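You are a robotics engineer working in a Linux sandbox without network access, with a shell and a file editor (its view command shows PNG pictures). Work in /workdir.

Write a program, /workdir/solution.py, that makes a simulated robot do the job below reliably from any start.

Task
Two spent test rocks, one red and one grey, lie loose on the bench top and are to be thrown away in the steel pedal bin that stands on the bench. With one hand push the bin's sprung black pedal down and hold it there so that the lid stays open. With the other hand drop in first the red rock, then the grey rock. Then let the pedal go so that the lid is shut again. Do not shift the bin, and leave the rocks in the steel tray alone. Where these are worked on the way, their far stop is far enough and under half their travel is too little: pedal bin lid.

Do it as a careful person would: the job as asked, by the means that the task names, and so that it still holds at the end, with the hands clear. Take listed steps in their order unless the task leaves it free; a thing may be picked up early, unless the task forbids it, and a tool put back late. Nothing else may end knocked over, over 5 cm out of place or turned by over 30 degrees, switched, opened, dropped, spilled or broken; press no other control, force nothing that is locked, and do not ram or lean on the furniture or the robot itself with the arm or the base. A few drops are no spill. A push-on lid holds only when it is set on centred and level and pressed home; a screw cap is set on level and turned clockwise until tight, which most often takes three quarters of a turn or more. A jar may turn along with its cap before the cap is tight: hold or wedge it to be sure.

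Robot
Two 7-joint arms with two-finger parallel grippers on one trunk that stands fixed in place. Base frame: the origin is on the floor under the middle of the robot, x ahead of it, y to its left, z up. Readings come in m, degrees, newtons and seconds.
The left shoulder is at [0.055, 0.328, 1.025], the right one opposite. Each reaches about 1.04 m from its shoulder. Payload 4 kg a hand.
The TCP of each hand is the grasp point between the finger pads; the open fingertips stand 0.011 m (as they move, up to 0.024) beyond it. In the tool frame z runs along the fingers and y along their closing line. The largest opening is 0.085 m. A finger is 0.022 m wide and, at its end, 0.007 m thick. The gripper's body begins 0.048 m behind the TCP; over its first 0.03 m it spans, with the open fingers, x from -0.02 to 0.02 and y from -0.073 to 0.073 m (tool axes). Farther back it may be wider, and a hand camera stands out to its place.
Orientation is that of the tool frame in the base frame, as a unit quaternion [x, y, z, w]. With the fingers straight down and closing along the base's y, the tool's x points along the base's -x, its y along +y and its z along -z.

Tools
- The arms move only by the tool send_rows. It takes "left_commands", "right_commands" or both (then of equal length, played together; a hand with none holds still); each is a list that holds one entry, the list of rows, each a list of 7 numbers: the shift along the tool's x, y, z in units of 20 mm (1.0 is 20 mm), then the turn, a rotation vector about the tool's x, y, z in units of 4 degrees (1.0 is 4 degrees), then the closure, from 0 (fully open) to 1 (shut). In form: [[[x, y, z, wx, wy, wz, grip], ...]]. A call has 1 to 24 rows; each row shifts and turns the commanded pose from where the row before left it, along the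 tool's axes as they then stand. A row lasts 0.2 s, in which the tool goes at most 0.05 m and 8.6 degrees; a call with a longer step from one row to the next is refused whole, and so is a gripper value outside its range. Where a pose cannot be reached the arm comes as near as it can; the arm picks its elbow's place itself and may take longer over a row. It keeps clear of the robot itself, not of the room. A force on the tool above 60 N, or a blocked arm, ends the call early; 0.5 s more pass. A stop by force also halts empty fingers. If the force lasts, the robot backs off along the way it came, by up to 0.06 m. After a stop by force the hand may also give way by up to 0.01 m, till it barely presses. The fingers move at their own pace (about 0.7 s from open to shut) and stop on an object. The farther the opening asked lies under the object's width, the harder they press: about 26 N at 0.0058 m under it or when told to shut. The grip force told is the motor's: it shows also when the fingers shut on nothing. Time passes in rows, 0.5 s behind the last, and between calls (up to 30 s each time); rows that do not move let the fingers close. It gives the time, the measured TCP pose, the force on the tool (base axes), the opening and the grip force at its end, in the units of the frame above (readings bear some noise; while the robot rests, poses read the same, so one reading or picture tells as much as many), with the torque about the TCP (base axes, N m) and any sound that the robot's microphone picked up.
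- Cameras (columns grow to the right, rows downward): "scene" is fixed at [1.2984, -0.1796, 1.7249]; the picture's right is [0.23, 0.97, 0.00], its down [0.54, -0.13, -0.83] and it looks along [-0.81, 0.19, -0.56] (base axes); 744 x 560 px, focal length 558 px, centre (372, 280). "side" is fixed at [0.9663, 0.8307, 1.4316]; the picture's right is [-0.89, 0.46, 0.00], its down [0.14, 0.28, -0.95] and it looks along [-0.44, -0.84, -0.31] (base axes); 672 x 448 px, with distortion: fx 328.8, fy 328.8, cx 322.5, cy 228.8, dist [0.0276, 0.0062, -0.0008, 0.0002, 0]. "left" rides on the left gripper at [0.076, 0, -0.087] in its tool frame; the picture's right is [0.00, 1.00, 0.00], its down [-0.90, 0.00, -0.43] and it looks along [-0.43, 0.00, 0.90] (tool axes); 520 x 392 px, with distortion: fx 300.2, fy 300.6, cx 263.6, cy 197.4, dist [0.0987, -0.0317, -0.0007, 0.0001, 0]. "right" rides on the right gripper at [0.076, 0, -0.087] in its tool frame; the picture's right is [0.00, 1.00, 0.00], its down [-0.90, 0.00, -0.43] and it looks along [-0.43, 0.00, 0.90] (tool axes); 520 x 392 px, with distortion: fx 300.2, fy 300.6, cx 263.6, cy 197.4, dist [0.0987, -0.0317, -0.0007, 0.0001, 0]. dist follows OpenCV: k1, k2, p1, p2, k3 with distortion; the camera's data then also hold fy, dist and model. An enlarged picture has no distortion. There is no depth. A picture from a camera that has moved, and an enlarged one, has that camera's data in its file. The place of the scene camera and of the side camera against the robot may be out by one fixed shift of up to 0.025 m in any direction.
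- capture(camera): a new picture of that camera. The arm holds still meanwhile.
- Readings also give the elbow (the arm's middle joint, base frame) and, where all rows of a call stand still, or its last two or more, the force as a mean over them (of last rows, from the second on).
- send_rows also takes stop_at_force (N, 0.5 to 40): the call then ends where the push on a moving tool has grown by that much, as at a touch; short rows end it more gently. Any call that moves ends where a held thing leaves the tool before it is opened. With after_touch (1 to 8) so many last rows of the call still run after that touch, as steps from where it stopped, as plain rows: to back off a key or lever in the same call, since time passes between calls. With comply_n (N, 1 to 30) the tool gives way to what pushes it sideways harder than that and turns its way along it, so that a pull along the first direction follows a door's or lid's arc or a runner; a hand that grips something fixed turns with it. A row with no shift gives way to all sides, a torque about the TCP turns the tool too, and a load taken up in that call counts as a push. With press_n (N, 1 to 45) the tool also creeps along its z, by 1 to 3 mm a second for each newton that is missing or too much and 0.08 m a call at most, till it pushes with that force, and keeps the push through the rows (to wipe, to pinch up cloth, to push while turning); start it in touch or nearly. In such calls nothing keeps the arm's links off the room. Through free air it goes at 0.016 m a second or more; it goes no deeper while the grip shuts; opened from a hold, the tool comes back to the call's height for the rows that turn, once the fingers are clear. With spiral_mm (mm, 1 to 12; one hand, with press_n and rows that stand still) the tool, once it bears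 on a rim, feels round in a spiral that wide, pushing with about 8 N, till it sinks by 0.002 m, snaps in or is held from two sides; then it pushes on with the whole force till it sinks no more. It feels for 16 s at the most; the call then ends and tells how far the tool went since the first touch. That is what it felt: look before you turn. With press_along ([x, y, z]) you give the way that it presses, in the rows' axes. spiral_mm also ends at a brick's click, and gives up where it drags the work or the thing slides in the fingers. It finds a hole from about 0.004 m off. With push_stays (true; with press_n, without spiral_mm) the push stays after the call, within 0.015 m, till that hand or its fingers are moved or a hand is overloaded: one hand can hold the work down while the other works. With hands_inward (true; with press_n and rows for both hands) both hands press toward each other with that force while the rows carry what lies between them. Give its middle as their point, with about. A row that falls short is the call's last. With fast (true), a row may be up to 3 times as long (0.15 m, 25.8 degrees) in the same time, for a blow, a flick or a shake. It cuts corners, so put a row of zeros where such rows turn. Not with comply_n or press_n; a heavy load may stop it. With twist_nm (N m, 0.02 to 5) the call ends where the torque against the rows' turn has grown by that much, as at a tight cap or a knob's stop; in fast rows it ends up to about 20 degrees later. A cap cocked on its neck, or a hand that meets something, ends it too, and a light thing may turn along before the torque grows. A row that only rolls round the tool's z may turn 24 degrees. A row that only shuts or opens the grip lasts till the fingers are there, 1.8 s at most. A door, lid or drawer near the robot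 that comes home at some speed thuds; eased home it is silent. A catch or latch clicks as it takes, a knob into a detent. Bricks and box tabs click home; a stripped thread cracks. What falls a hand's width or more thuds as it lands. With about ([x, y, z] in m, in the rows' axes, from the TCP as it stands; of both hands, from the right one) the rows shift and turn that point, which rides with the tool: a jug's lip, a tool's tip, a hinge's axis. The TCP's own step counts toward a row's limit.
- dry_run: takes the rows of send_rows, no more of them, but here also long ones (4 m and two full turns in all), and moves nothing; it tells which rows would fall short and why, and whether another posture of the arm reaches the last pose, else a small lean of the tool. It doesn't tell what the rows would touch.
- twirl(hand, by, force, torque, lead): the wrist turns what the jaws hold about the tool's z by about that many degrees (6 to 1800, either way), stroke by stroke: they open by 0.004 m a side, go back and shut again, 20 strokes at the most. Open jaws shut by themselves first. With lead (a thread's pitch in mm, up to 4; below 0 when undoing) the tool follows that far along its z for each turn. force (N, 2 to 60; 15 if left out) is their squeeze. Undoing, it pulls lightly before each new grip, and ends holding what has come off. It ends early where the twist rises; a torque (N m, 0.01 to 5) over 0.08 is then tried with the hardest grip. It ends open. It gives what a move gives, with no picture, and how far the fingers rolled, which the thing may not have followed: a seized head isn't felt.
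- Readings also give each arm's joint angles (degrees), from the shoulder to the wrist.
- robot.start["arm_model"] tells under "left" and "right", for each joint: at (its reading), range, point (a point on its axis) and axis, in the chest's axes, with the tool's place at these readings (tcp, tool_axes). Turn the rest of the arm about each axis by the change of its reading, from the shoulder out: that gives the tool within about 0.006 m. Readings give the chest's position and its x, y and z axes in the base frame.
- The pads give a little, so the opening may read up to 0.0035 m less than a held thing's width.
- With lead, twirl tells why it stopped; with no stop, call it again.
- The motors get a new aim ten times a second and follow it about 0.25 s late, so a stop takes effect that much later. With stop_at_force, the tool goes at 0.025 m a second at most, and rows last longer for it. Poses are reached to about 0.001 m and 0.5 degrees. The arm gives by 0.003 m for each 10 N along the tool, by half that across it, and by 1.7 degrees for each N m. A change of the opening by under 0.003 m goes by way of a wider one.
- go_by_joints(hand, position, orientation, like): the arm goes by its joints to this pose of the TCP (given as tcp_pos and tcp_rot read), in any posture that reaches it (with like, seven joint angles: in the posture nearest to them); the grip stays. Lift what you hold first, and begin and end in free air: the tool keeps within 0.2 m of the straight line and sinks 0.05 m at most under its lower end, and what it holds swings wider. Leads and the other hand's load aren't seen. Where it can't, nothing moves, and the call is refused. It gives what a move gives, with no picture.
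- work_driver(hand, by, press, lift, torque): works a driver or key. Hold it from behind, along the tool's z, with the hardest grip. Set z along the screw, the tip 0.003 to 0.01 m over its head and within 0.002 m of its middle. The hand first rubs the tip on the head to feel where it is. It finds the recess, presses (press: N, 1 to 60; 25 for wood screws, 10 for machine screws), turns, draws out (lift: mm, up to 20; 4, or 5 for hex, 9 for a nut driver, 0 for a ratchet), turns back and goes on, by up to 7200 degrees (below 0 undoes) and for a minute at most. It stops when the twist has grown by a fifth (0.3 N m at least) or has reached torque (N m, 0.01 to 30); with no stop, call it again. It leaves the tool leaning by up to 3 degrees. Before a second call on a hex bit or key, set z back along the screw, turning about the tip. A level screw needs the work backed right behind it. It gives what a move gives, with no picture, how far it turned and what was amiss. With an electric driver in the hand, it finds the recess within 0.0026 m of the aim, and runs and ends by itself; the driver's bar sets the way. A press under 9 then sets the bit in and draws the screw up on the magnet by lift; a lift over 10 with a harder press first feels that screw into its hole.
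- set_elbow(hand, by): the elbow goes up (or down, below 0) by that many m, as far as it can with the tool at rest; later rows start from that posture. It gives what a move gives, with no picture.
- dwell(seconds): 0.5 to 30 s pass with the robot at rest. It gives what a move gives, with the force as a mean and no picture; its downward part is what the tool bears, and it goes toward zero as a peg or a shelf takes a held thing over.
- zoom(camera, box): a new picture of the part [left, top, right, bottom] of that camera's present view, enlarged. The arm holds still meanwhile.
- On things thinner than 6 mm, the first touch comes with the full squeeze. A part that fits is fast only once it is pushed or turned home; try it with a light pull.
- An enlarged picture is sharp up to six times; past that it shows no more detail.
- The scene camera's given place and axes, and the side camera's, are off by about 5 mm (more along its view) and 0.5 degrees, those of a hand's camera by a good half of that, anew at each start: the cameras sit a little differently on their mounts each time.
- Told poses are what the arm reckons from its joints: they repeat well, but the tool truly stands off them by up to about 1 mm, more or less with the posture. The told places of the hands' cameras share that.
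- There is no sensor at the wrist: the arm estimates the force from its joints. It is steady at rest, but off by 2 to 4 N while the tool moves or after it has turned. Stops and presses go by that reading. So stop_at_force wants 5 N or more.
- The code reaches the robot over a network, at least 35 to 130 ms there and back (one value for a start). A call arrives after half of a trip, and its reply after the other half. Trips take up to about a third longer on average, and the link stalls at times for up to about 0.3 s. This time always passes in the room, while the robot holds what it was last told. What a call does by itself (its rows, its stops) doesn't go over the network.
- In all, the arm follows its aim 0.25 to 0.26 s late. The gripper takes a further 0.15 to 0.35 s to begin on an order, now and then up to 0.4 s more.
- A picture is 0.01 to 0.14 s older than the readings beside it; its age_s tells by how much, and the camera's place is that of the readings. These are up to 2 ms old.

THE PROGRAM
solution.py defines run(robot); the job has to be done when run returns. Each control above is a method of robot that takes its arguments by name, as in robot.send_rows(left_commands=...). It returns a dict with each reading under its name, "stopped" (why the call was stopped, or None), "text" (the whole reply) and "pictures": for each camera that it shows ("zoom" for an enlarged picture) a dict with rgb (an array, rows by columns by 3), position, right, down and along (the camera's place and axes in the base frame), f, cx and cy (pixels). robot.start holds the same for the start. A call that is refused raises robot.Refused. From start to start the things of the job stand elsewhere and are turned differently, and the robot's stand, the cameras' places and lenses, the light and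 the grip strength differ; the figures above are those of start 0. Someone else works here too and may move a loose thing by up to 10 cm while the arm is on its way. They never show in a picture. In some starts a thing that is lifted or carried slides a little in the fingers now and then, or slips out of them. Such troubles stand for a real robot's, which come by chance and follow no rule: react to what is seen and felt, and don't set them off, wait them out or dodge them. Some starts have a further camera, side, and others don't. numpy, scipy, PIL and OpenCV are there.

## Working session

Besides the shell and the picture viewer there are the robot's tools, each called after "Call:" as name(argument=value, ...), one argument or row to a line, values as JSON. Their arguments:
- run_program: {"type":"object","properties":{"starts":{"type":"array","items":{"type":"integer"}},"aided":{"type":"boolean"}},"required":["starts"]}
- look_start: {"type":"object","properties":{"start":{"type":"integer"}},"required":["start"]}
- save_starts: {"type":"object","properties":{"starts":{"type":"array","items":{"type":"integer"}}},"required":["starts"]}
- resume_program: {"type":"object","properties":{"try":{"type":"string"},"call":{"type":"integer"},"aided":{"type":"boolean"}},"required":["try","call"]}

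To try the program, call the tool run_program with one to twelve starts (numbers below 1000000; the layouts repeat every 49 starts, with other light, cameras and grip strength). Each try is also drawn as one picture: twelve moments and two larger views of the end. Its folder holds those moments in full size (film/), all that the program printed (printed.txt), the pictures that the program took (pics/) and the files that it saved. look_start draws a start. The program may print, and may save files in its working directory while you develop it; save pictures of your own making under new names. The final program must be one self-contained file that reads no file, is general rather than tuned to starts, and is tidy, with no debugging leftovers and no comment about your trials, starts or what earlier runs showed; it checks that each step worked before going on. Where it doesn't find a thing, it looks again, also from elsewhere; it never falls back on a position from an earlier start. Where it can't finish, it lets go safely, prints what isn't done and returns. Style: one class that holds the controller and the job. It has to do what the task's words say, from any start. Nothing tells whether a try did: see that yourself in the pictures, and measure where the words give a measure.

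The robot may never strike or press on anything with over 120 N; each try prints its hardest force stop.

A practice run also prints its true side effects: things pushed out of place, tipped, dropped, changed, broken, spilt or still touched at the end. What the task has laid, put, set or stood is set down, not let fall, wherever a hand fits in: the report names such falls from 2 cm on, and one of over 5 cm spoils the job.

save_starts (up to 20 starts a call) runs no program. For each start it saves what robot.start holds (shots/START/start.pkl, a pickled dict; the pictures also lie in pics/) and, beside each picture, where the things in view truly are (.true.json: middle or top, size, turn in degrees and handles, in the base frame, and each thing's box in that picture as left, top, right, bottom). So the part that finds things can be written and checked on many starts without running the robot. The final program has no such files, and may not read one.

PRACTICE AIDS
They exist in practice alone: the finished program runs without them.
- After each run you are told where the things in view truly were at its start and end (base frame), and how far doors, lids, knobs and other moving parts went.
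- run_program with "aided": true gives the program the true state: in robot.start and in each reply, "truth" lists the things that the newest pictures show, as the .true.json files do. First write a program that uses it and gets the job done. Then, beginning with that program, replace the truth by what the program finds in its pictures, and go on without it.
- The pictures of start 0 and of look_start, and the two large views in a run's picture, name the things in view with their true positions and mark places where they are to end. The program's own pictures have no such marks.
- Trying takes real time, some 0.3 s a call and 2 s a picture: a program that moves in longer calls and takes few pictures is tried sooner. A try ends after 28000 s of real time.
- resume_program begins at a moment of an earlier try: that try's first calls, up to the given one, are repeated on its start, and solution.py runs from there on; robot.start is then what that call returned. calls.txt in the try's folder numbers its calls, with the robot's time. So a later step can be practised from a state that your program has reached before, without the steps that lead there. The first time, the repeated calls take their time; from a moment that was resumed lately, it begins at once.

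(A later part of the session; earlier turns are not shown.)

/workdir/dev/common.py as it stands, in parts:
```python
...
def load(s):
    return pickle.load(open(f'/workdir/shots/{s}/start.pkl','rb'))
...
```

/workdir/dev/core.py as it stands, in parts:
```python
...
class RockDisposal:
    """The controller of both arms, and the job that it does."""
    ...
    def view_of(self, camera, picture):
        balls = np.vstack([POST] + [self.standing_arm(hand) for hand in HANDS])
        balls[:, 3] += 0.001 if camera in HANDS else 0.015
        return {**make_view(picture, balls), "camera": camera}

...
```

Call:
run_program(
  starts=[0,4,35],
)

```text
start 0: the program ran to its end; ended at 36 s after 23 calls; force stops 0; side effects: none; picture: runs/005_start0/film.png
truly, at the start (base frame, m): pedal bin lid middle [0.707, -0.168, 1.138], turned to -0.0 degrees (shut 0.0, open 94.0); test rock middle [0.442, 0.249, 0.789], turned 36.0 degrees; pedal bin middle [0.708, -0.168, 0.947], turned -78.0 degrees; test rock middle [0.618, 0.338, 0.789], turned 29.0 degrees; pedal middle [0.561, -0.199, 0.814], turned to -0.0 degrees (shut 0.0, open 6.0)
truly, at the end (base frame, m): pedal bin lid middle [0.707, -0.168, 1.138], turned to -0.0 degrees (shut 0.0, open 94.0); test rock middle [0.442, 0.249, 0.789], turned 36.0 degrees; pedal bin middle [0.708, -0.168, 0.947], turned -78.0 degrees; test rock middle [0.618, 0.338, 0.789], turned 29.0 degrees; soil tamper middle [0.74, 0.22, 0.842], turned -90.0 degrees
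truly, parts that move: pedal bin lid turns from 0 (shut) to 94 (open) degrees: -0 at the start, -0 to -0 on the way, -0 at the end; pedal turns from 0 (shut) to 6 (open) degrees: -0 at the start, -0 to -0 on the way, -0 at the end
bin [ 0.71  -0.168] lead 3.16
15 legs [(28.0, 6.8, 2.3, True), (37.0, 2.9, 2.3, True), (24.0, 2.6, 2.0, True)]

start 4: the program ran to its end; ended at 45 s after 25 calls; force stops 0; side effects: none; picture: runs/005_start4/film.png
truly, at the start (base frame, m): pedal bin lid middle [0.382, -0.66, 1.138], turned to -0.0 degrees (shut 0.0, open 94.0); test rock middle [0.47, -0.373, 0.789], turned 51.0 degrees; pedal bin middle [0.383, -0.66, 0.947], turned -104.0 degrees; test rock middle [0.573, -0.281, 0.789], turned -153.0 degrees; pedal middle [0.238, -0.624, 0.814], turned to -0.0 degrees (shut 0.0, open 6.0)
truly, at the end (base frame, m): pedal bin lid middle [0.382, -0.66, 1.138], turned to -0.0 degrees (shut 0.0, open 94.0); test rock middle [0.47, -0.373, 0.789], turned 51.0 degrees; pedal bin middle [0.383, -0.66, 0.947], turned -104.0 degrees; test rock middle [0.573, -0.281, 0.789], turned -153.0 degrees; soil tamper middle [0.709, -0.454, 0.842], turned -135.0 degrees
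truly, parts that move: pedal bin lid turns from 0 (shut) to 94 (open) degrees: -0 at the start, -0 to -0 on the way, -0 at the end; pedal turns from 0 (shut) to 6 (open) degrees: -0 at the start, -0 to -0 on the way, -0 at the end
bin [ 0.386 -0.666] lead 2.97
17 legs [(18.0, 3.6, 2.1, True), (4.0, 4.9, 1.0, True), (48.0, 3.4, 3.6, True), (33.0, 3.0, 2.3, True), (3.0, 3.1, 0.8, True), (49.0, 5.5, 3.2, True), (6.0, 5.5, 0.9, True)]

start 35: the program ran to its end; ended at 35 s after 23 calls; force stops 0; side effects: none; picture: runs/005_start35/film.png
truly, at the start (base frame, m): pedal bin lid middle [0.746, -0.149, 1.138], turned to -0.0 degrees (shut 0.0, open 94.0); test rock middle [0.634, 0.034, 0.789], turned 172.0 degrees; pedal bin middle [0.745, -0.149, 0.947], turned 96.0 degrees; test rock middle [0.533, 0.138, 0.789], turned -138.0 degrees
truly, at the end (base frame, m): pedal bin lid middle [0.746, -0.149, 1.138], turned to -0.0 degrees (shut 0.0, open 94.0); test rock middle [0.634, 0.034, 0.789], turned 172.0 degrees; pedal bin middle [0.745, -0.149, 0.947], turned 96.0 degrees; test rock middle [0.533, 0.138, 0.789], turned -138.0 degrees; soil tamper middle [0.79, 0.094, 0.842], turned -90.0 degrees
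truly, parts that move: pedal bin lid turns from 0 (shut) to 94 (open) degrees: -0 at the start, -0 to -0 on the way, -0 at the end
bin [ 0.752 -0.15 ] lead 3.27
15 legs [(21.0, 3.9, 3.8, True), (24.0, 4.7, 1.9, True), (22.0, 5.5, 1.9, True), (6.0, 5.4, 0.7, True), (41.0, 2.7, 2.5, True), (22.0, 2.9, 1.8, True)]
```

```bash
cd /workdir; ls runs
```

```text
003_start0
004_start0
005_start0
005_start35
005_start4
```

```bash
cd /workdir; cat > dev/showviews.py <<'E'
import sys,pickle,cv2,numpy as np
from common import *
from core import *
class R:
    def __init__(s,st): s.start=st
def load_views(path):
    st,raw=pickle.load(open(path,'rb'))[:2];J=RockDisposal(R(st));V=[]
    for cam,p,state in raw:
        J.state=state;V.append(J.view_of(cam,p))
    J.views=V
    return J
if __name__=='__main__':
    rows=[]
    for f in sys.argv[1:]:
        J=load_views(f+'/views.pkl');ims=[]
        for v in J.views[4:]:
            im=v['rgb'][:,:,::-1].copy();m=(v['robot']<5).astype(np.uint8)
            cv2.drawContours(im,cv2.findContours(m,cv2.RETR_LIST,cv2.CHAIN_APPROX_NONE)[0],-1,(0,255,0),1)
            ims.append(cv2.resize(im,(273,206),interpolation=cv2.INTER_AREA))
        ims+=[ims[0]*0]*(7-len(ims));rows.append(np.hstack(ims[:7]))
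    cv2.imwrite('/workdir/dev/a.png',np.vstack(rows))
E
cd dev; python3 showviews.py ../runs/005_start0 ../runs/005_start4 ../runs/005_start35
```

```text
(no output)
```

View /workdir/dev/a.png

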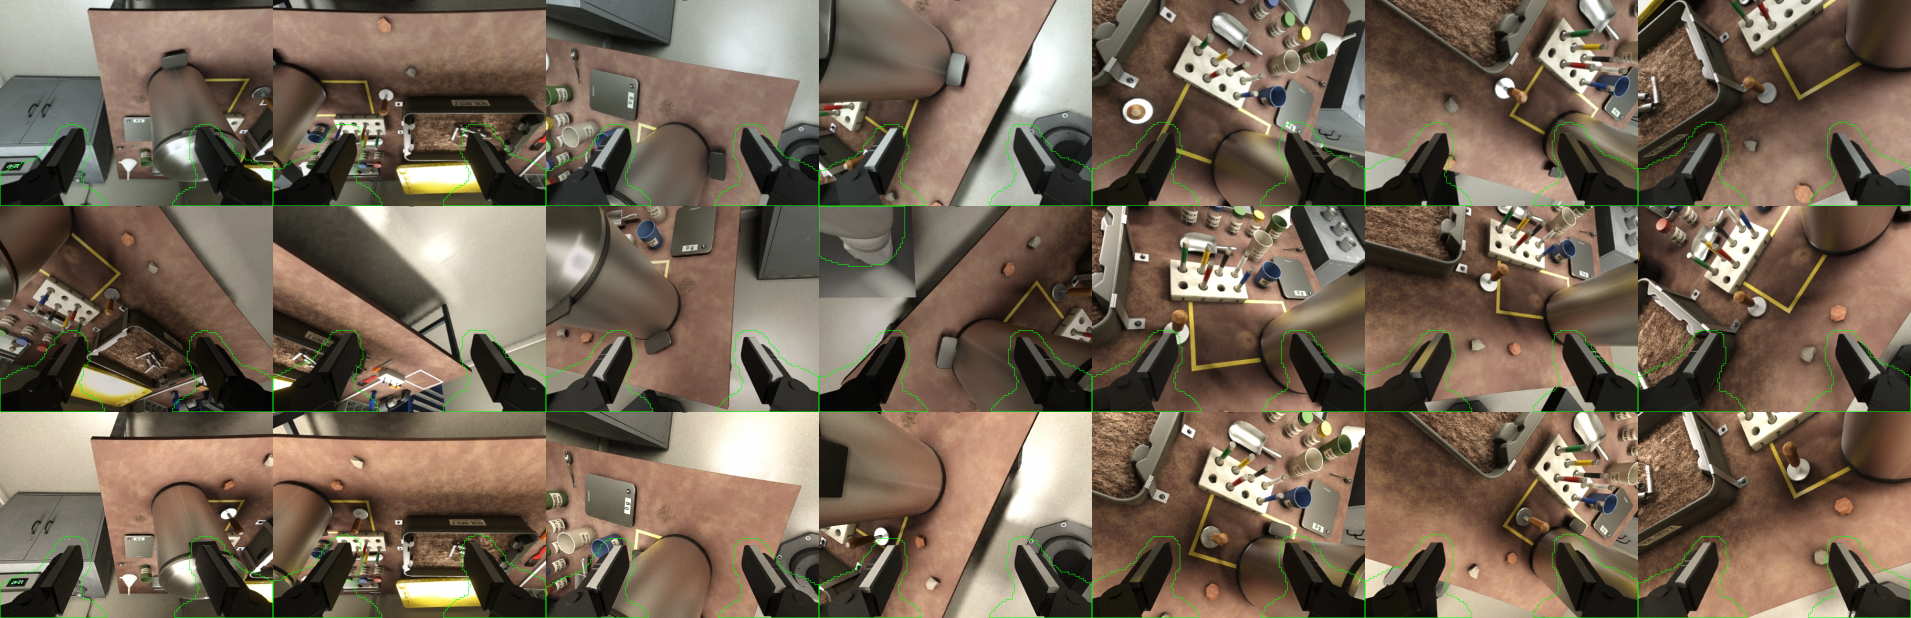

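Call:
run_program(
  starts=[50,51,52,54,55,56,57,58,59,60,61,62],
)

```text
start 50: the program ran to its end; ended at 36 s after 22 calls; force stops 0; side effects: none; picture: runs/006_start50/film.png
truly, at the start (base frame, m): pedal bin lid middle [0.623, -0.213, 1.138], turned to -0.0 degrees (shut 0.0, open 94.0); test rock middle [0.424, 0.084, 0.789], turned 139.0 degrees; pedal bin middle [0.624, -0.212, 0.947], turned -43.0 degrees; test rock middle [0.497, 0.236, 0.789], turned 153.0 degrees; pedal middle [0.521, -0.321, 0.814], turned to -0.0 degrees (shut 0.0, open 6.0)
truly, at the end (base frame, m): pedal bin lid middle [0.623, -0.213, 1.138], turned to -0.0 degrees (shut 0.0, open 94.0); test rock middle [0.424, 0.084, 0.789], turned 139.0 degrees; pedal bin middle [0.624, -0.212, 0.947], turned -43.0 degrees; test rock middle [0.497, 0.236, 0.789], turned 153.0 degrees; soil tamper middle [0.69, 0.035, 0.842], turned -90.0 degrees
truly, parts that move: pedal bin lid turns from 0 (shut) to 94 (open) degrees: -0 at the start, -0 to -0 on the way, -0 at the end; pedal turns from 0 (shut) to 6 (open) degrees: -0 at the start, -0 to -0 on the way, -0 at the end
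bin [ 0.632 -0.21 ] lead 3.08
14 legs [(49.0, 4.9, 3.1, True), (5.0, 4.9, 0.8, True), (54.0, 5.2, 3.4, True), (21.0, 4.5, 2.0, True), (31.0, 4.2, 2.6, True)]

start 51: the program ran to its end; ended at 36 s after 23 calls; force stops 0; side effects: none; picture: runs/006_start51/film.png
truly, at the start (base frame, m): pedal bin lid middle [0.646, -0.196, 1.138], turned to -0.0 degrees (shut 0.0, open 94.0); test rock middle [0.481, 0.119, 0.789], turned 46.0 degrees; pedal bin middle [0.646, -0.197, 0.947], turned 169.0 degrees; test rock middle [0.563, 0.305, 0.789], turned 34.0 degrees; soil tamper middle [0.62, 0.18, 0.842], turned -90.0 degrees
truly, at the end (base frame, m): pedal bin lid middle [0.646, -0.196, 1.138], turned to -0.0 degrees (shut 0.0, open 94.0); test rock middle [0.481, 0.119, 0.789], turned 46.0 degrees; pedal bin middle [0.646, -0.197, 0.947], turned 169.0 degrees; test rock middle [0.563, 0.305, 0.789], turned 34.0 degrees; soil tamper middle [0.62, 0.18, 0.842], turned -90.0 degrees; pedal middle [0.674, -0.05, 0.814], turned to -0.0 degrees (shut 0.0, open 6.0)
truly, parts that move: pedal bin lid turns from 0 (shut) to 94 (open) degrees: -0 at the start, -0 to -0 on the way, -0 at the end; pedal turns from 0 (shut) to 6 (open) degrees: -0 at the start, -0 to -0 on the way, -0 at the end
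bin [ 0.65  -0.192] lead 3.76
15 legs [(49.0, 3.2, 3.3, True), (3.0, 3.2, 0.8, True), (57.0, 3.1, 3.8, True), (21.0, 3.2, 2.1, True)]

start 52: the program ran to its end; ended at 42 s after 28 calls; force stops 0; side effects: none; picture: runs/006_start52/film.png
truly, at the start (base frame, m): pedal bin lid middle [0.67, -0.345, 1.138], turned to -0.0 degrees (shut 0.0, open 94.0); test rock middle [0.512, -0.169, 0.789], turned -53.0 degrees; pedal bin middle [0.67, -0.344, 0.947], turned 0.0 degrees; test rock middle [0.648, 0.009, 0.789], turned 154.0 degrees
truly, at the end (base frame, m): pedal bin lid middle [0.67, -0.345, 1.138], turned to -0.0 degrees (shut 0.0, open 94.0); test rock middle [0.512, -0.169, 0.789], turned -53.0 degrees; pedal bin middle [0.67, -0.344, 0.947], turned 0.0 degrees; test rock middle [0.648, 0.009, 0.789], turned 154.0 degrees; soil tamper middle [0.74, -0.064, 0.842], turned -90.0 degrees; sleeved rod middle [0.91, 0.05, 0.855], turned -40.0 degrees; sleeved rod middle [0.91, -0.07, 0.855], turned 60.0 degrees
truly, parts that move: pedal bin lid turns from 0 (shut) to 94 (open) degrees: -0 at the start, -0 to -0 on the way, -0 at the end; pedal turns from 0 (shut) to 6 (open) degrees: -0 at the start, -0 to -0 on the way, -0 at the end
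bin [ 0.668 -0.342] lead 3.97
20 legs [(2.0, 2.7, 1.0, True), (42.0, 2.6, 2.9, True), (41.0, 5.1, 2.9, True), (41.0, 6.4, 2.8, True), (6.0, 6.4, 0.8, True), (16.0, 4.2, 2.1, True), (4.0, 4.2, 0.8, True), (35.0, 5.9, 2.9, True), (33.0, 6.5, 2.6, True), (6.0, 6.5, 0.8, True)]

start 54: the program ran to its end; ended at 40 s after 26 calls; force stops 0; side effects: none; picture: runs/006_start54/film.png
truly, at the start (base frame, m): pedal bin lid middle [0.731, -0.041, 1.138], turned to -0.0 degrees (shut 0.0, open 94.0); test rock middle [0.563, 0.178, 0.789], turned 158.0 degrees; pedal bin middle [0.731, -0.042, 0.947], turned -166.0 degrees; test rock middle [0.587, 0.452, 0.789], turned -57.0 degrees
truly, at the end (base frame, m): pedal bin lid middle [0.731, -0.041, 1.138], turned to -0.0 degrees (shut 0.0, open 94.0); test rock middle [0.563, 0.178, 0.789], turned 158.0 degrees; pedal bin middle [0.731, -0.042, 0.947], turned -166.0 degrees; test rock middle [0.587, 0.452, 0.789], turned -57.0 degrees; pedal middle [0.694, 0.103, 0.814], turned to -0.0 degrees (shut 0.0, open 6.0); soil tamper middle [0.79, 0.216, 0.842], turned -90.0 degrees
truly, parts that move: pedal bin lid turns from 0 (shut) to 94 (open) degrees: -0 at the start, -0 to -0 on the way, -0 at the end; pedal turns from 0 (shut) to 6 (open) degrees: -0 at the start, -0 to -0 on the way, -0 at the end
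bin [ 0.734 -0.048] lead 4.43
18 legs [(32.0, 3.3, 2.5, True), (3.0, 3.3, 0.9, True), (35.0, 3.0, 2.7, True), (3.0, 3.0, 0.9, True), (40.0, 2.9, 3.0, True), (43.0, 2.8, 2.5, True), (23.0, 3.2, 2.2, True), (31.0, 4.6, 2.6, True), (31.0, 3.7, 2.2, True), (4.0, 3.7, 0.9, True)]

start 55: the program ran to its end; ended at 37 s after 23 calls; force stops 0; side effects: none; picture: runs/006_start55/film.png
truly, at the start (base frame, m): pedal bin lid middle [0.729, -0.051, 1.138], turned to -0.0 degrees (shut 0.0, open 94.0); test rock middle [0.555, 0.079, 0.789], turned 36.0 degrees; pedal bin middle [0.729, -0.05, 0.947], turned 0.0 degrees; test rock middle [0.466, 0.332, 0.789], turned -69.0 degrees
truly, at the end (base frame, m): pedal bin lid middle [0.729, -0.051, 1.138], turned to -0.0 degrees (shut 0.0, open 94.0); test rock middle [0.555, 0.079, 0.789], turned 36.0 degrees; pedal bin middle [0.729, -0.05, 0.947], turned 0.0 degrees; test rock middle [0.466, 0.332, 0.789], turned -69.0 degrees; soil tamper middle [0.799, 0.23, 0.842], turned -90.0 degrees
truly, parts that move: pedal bin lid turns from 0 (shut) to 94 (open) degrees: -0 at the start, -0 to -0 on the way, -0 at the end; pedal turns from 0 (shut) to 6 (open) degrees: -0 at the start, -0 to -0 on the way, -0 at the end
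bin [ 0.734 -0.054] lead 3.5
15 legs [(35.0, 3.5, 2.6, True), (34.0, 4.0, 2.6, True), (4.0, 4.0, 0.8, True), (38.0, 3.0, 2.4, True), (22.0, 3.9, 2.1, True), (23.0, 2.8, 2.1, True)]

start 56: the program ran to its end; ended at 39 s after 27 calls; force stops 0; side effects: none; picture: runs/006_start56/film.png
truly, at the start (base frame, m): pedal bin lid middle [0.713, -0.007, 1.138], turned to -0.0 degrees (shut 0.0, open 94.0); test rock middle [0.524, 0.206, 0.789], turned 107.0 degrees; pedal bin middle [0.714, -0.007, 0.947], turned -94.0 degrees; test rock middle [0.622, 0.403, 0.789], turned 126.0 degrees
truly, at the end (base frame, m): pedal bin lid middle [0.713, -0.007, 1.138], turned to -0.0 degrees (shut 0.0, open 94.0); test rock middle [0.524, 0.206, 0.789], turned 107.0 degrees; pedal bin middle [0.714, -0.007, 0.947], turned -94.0 degrees; test rock middle [0.622, 0.403, 0.789], turned 126.0 degrees; soil tamper middle [0.74, 0.269, 0.842], turned -90.0 degrees; pedal middle [0.564, 0.003, 0.814], turned to -0.0 degrees (shut 0.0, open 6.0)
truly, parts that move: pedal bin lid turns from 0 (shut) to 94 (open) degrees: -0 at the start, -0 to -0 on the way, -0 at the end; pedal turns from 0 (shut) to 6 (open) degrees: -0 at the start, -0 to -0 on the way, -0 at the end
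bin [ 0.722 -0.006] lead 3.2
19 legs [(36.0, 3.8, 2.6, True), (4.0, 3.8, 0.7, True), (51.0, 3.9, 3.2, True), (4.0, 3.9, 0.8, True), (25.0, 2.6, 2.1, True)]

start 57: the program ran to its end; ended at 42 s after 28 calls; force stops 0; side effects: none; picture: runs/006_start57/film.png
truly, at the start (base frame, m): pedal bin lid middle [0.713, -0.133, 1.138], turned to -0.0 degrees (shut 0.0, open 94.0); test rock middle [0.457, 0.264, 0.789], turned -175.0 degrees; pedal bin middle [0.714, -0.133, 0.947], turned -94.0 degrees; test rock middle [0.58, 0.512, 0.789], turned -51.0 degrees; pedal middle [0.564, -0.124, 0.814], turned to -0.0 degrees (shut 0.0, open 6.0)
truly, at the end (base frame, m): pedal bin lid middle [0.713, -0.133, 1.138], turned to -0.0 degrees (shut 0.0, open 94.0); test rock middle [0.457, 0.264, 0.789], turned -175.0 degrees; pedal bin middle [0.714, -0.133, 0.947], turned -94.0 degrees; test rock middle [0.58, 0.512, 0.789], turned -51.0 degrees; soil tamper middle [0.74, 0.237, 0.842], turned -90.0 degrees; pedal middle [0.564, -0.124, 0.814], turned to -0.0 degrees (shut 0.0, open 6.0)
truly, parts that move: pedal bin lid turns from 0 (shut) to 94 (open) degrees: -0 at the start, -0 to -0 on the way, -0 at the end; pedal turns from 0 (shut) to 6 (open) degrees: -0 at the start, -0 to -0 on the way, -0 at the end
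bin [ 0.716 -0.132] lead 3.36
20 legs [(28.0, 6.2, 2.3, True), (29.0, 3.7, 2.7, True), (4.0, 3.7, 0.8, True), (39.0, 3.6, 2.9, True), (43.0, 3.2, 2.5, True), (16.0, 2.9, 2.0, True), (36.0, 4.3, 2.6, True), (4.0, 4.3, 0.9, True), (28.0, 2.6, 2.6, True), (3.0, 2.6, 0.9, True), (31.0, 6.3, 2.7, True), (35.0, 11.1, 2.5, True), (11.0, 11.1, 0.8, True)]

start 58: the program ran to its end; ended at 36 s after 25 calls; force stops 0; side effects: none; picture: runs/006_start58/film.png
truly, at the start (base frame, m): pedal bin lid middle [0.672, -0.192, 1.138], turned to -0.0 degrees (shut 0.0, open 94.0); test rock middle [0.622, 0.032, 0.789], turned 4.0 degrees; pedal bin middle [0.673, -0.192, 0.947], turned -96.0 degrees; test rock middle [0.579, 0.384, 0.789], turned 60.0 degrees; pedal middle [0.524, -0.175, 0.814], turned to -0.0 degrees (shut 0.0, open 6.0)
truly, at the end (base frame, m): pedal bin lid middle [0.672, -0.192, 1.138], turned to -0.0 degrees (shut 0.0, open 94.0); test rock middle [0.622, 0.032, 0.789], turned 4.0 degrees; pedal bin middle [0.673, -0.192, 0.947], turned -96.0 degrees; test rock middle [0.579, 0.384, 0.789], turned 60.0 degrees; soil tamper middle [0.656, 0.13, 0.842], turned -90.0 degrees; pedal middle [0.524, -0.175, 0.814], turned to -0.0 degrees (shut 0.0, open 6.0)
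truly, parts that move: pedal bin lid turns from 0 (shut) to 94 (open) degrees: -0 at the start, -0 to -0 on the way, -0 at the end; pedal turns from 0 (shut) to 6 (open) degrees: -0 at the start, -0 to -0 on the way, -0 at the end
bin [ 0.668 -0.186] lead 3.91
17 legs [(39.0, 2.8, 2.9, True), (4.0, 3.2, 0.9, True), (21.0, 2.8, 2.0, True), (24.0, 2.7, 1.9, True), (20.0, 3.9, 2.0, True), (4.0, 3.9, 0.8, True), (21.0, 3.0, 2.4, True), (3.0, 3.0, 1.0, True), (29.0, 4.3, 2.6, True), (29.0, 4.6, 2.1, True), (5.0, 4.6, 0.9, True)]

start 59: the program ran to its end; ended at 40 s after 25 calls; force stops 0; side effects: none; picture: runs/006_start59/film.png
truly, at the start (base frame, m): pedal bin lid middle [0.673, -0.255, 1.138], turned to -0.0 degrees (shut 0.0, open 94.0); test rock middle [0.428, 0.092, 0.789], turned -80.0 degrees; pedal bin middle [0.674, -0.255, 0.947], turned -75.0 degrees; test rock middle [0.554, 0.257, 0.789], turned 16.0 degrees; pedal middle [0.529, -0.294, 0.814], turned to -0.0 degrees (shut 0.0, open 6.0); soil tamper middle [0.593, 0.13, 0.842], turned -90.0 degrees
truly, at the end (base frame, m): pedal bin lid middle [0.673, -0.255, 1.138], turned to -0.0 degrees (shut 0.0, open 94.0); test rock middle [0.428, 0.092, 0.789], turned -80.0 degrees; pedal bin middle [0.674, -0.255, 0.947], turned -75.0 degrees; test rock middle [0.554, 0.257, 0.789], turned 16.0 degrees; soil tamper middle [0.593, 0.13, 0.842], turned -90.0 degrees; sleeved rod middle [0.91, 0.05, 0.855], turned -40.0 degrees
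truly, parts that move: pedal bin lid turns from 0 (shut) to 94 (open) degrees: -0 at the start, -0 to -0 on the way, -0 at the end; pedal turns from 0 (shut) to 6 (open) degrees: -0 at the start, -0 to -0 on the way, -0 at the end
bin [ 0.674 -0.258] lead 3.09
17 legs [(29.0, 3.6, 2.3, True), (19.0, 2.7, 2.2, True), (49.0, 2.8, 3.2, True), (47.0, 6.7, 3.2, True), (7.0, 6.8, 0.8, True), (17.0, 3.6, 2.5, True), (4.0, 3.7, 1.5, True), (40.0, 6.7, 3.3, True), (37.0, 8.9, 2.7, True), (9.0, 8.9, 0.8, True)]

start 60: the program ran to its end; ended at 40 s after 24 calls; force stops 0; side effects: none; picture: runs/006_start60/film.png
truly, at the start (base frame, m): pedal bin lid middle [0.72, -0.28, 1.138], turned to -0.0 degrees (shut 0.0, open 94.0); test rock middle [0.682, -0.059, 0.789], turned -162.0 degrees; pedal bin middle [0.72, -0.279, 0.947], turned 0.0 degrees; test rock middle [0.697, 0.202, 0.789], turned -177.0 degrees
truly, at the end (base frame, m): pedal bin lid middle [0.72, -0.28, 1.138], turned to -0.0 degrees (shut 0.0, open 94.0); test rock middle [0.682, -0.059, 0.789], turned -162.0 degrees; pedal bin middle [0.72, -0.279, 0.947], turned 0.0 degrees; test rock middle [0.697, 0.202, 0.789], turned -177.0 degrees; soil tamper middle [0.79, 0.001, 0.842], turned -90.0 degrees
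truly, parts that move: pedal bin lid turns from 0 (shut) to 94 (open) degrees: -0 at the start, -0 to -0 on the way, -0 at the end; pedal turns from 0 (shut) to 6 (open) degrees: -0 at the start, -0 to -0 on the way, -0 at the end
bin [ 0.722 -0.276] lead 3.45
16 legs [(57.0, 3.4, 3.7, True), (3.0, 3.4, 0.7, True), (36.0, 3.3, 2.2, True), (56.0, 4.6, 3.6, True), (5.0, 4.6, 0.7, True), (20.0, 2.8, 2.9, True), (3.0, 2.8, 1.5, True), (39.0, 4.2, 3.2, True), (38.0, 3.3, 2.8, True), (3.0, 3.3, 0.7, True)]

start 61: the program ran to its end; ended at 38 s after 26 calls; force stops 0; side effects: none; picture: runs/006_start61/film.png
truly, at the start (base frame, m): pedal bin lid middle [0.681, -0.082, 1.138], turned to -0.0 degrees (shut 0.0, open 94.0); test rock middle [0.472, -0.04, 0.789], turned 127.0 degrees; pedal bin middle [0.681, -0.083, 0.947], turned -174.0 degrees; test rock middle [0.537, 0.204, 0.789], turned 69.0 degrees
truly, at the end (base frame, m): pedal bin lid middle [0.681, -0.082, 1.138], turned to -0.0 degrees (shut 0.0, open 94.0); test rock middle [0.472, -0.04, 0.789], turned 127.0 degrees; pedal bin middle [0.681, -0.083, 0.947], turned -174.0 degrees; test rock middle [0.537, 0.204, 0.789], turned 69.0 degrees; soil tamper middle [0.69, 0.164, 0.842], turned -90.0 degrees; pedal middle [0.666, 0.066, 0.814], turned to -0.0 degrees (shut 0.0, open 6.0)
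truly, parts that move: pedal bin lid turns from 0 (shut) to 94 (open) degrees: -0 at the start, -0 to -0 on the way, -0 at the end; pedal turns from 0 (shut) to 6 (open) degrees: -0 at the start, -0 to -0 on the way, -0 at the end
bin [ 0.686 -0.09 ] lead 2.83
18 legs [(33.0, 5.2, 2.7, True), (5.0, 5.1, 0.8, True), (38.0, 3.1, 2.4, True), (20.0, 2.8, 1.8, True), (21.0, 3.2, 2.0, True), (29.0, 3.7, 2.2, True), (4.0, 3.7, 0.8, True)]

start 62: the program ran to its end; ended at 35 s after 24 calls; force stops 0; side effects: none; picture: runs/006_start62/film.png
truly, at the start (base frame, m): pedal bin lid middle [0.638, -0.207, 1.138], turned to -0.0 degrees (shut 0.0, open 94.0); test rock middle [0.383, -0.076, 0.789], turned 160.0 degrees; pedal bin middle [0.638, -0.206, 0.947], turned -7.0 degrees; test rock middle [0.578, 0.159, 0.789], turned 49.0 degrees; pedal middle [0.618, -0.355, 0.814], turned to -0.0 degrees (shut 0.0, open 6.0)
truly, at the end (base frame, m): pedal bin lid middle [0.638, -0.207, 1.138], turned to -0.0 degrees (shut 0.0, open 94.0); test rock middle [0.383, -0.076, 0.789], turned 160.0 degrees; pedal bin middle [0.638, -0.206, 0.947], turned -7.0 degrees; test rock middle [0.578, 0.159, 0.789], turned 49.0 degrees; soil tamper middle [0.69, -0.017, 0.842], turned -90.0 degrees
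truly, parts that move: pedal bin lid turns from 0 (shut) to 94 (open) degrees: -0 at the start, -0 to -0 on the way, -0 at the end; pedal turns from 0 (shut) to 6 (open) degrees: -0 at the start, -0 to -0 on the way, -0 at the end
bin [ 0.638 -0.21 ] lead 3.27
16 legs [(49.0, 3.4, 3.5, True), (3.0, 3.5, 0.8, True), (32.0, 3.4, 2.0, True), (21.0, 3.3, 1.9, True), (20.0, 3.7, 1.7, True)]
```

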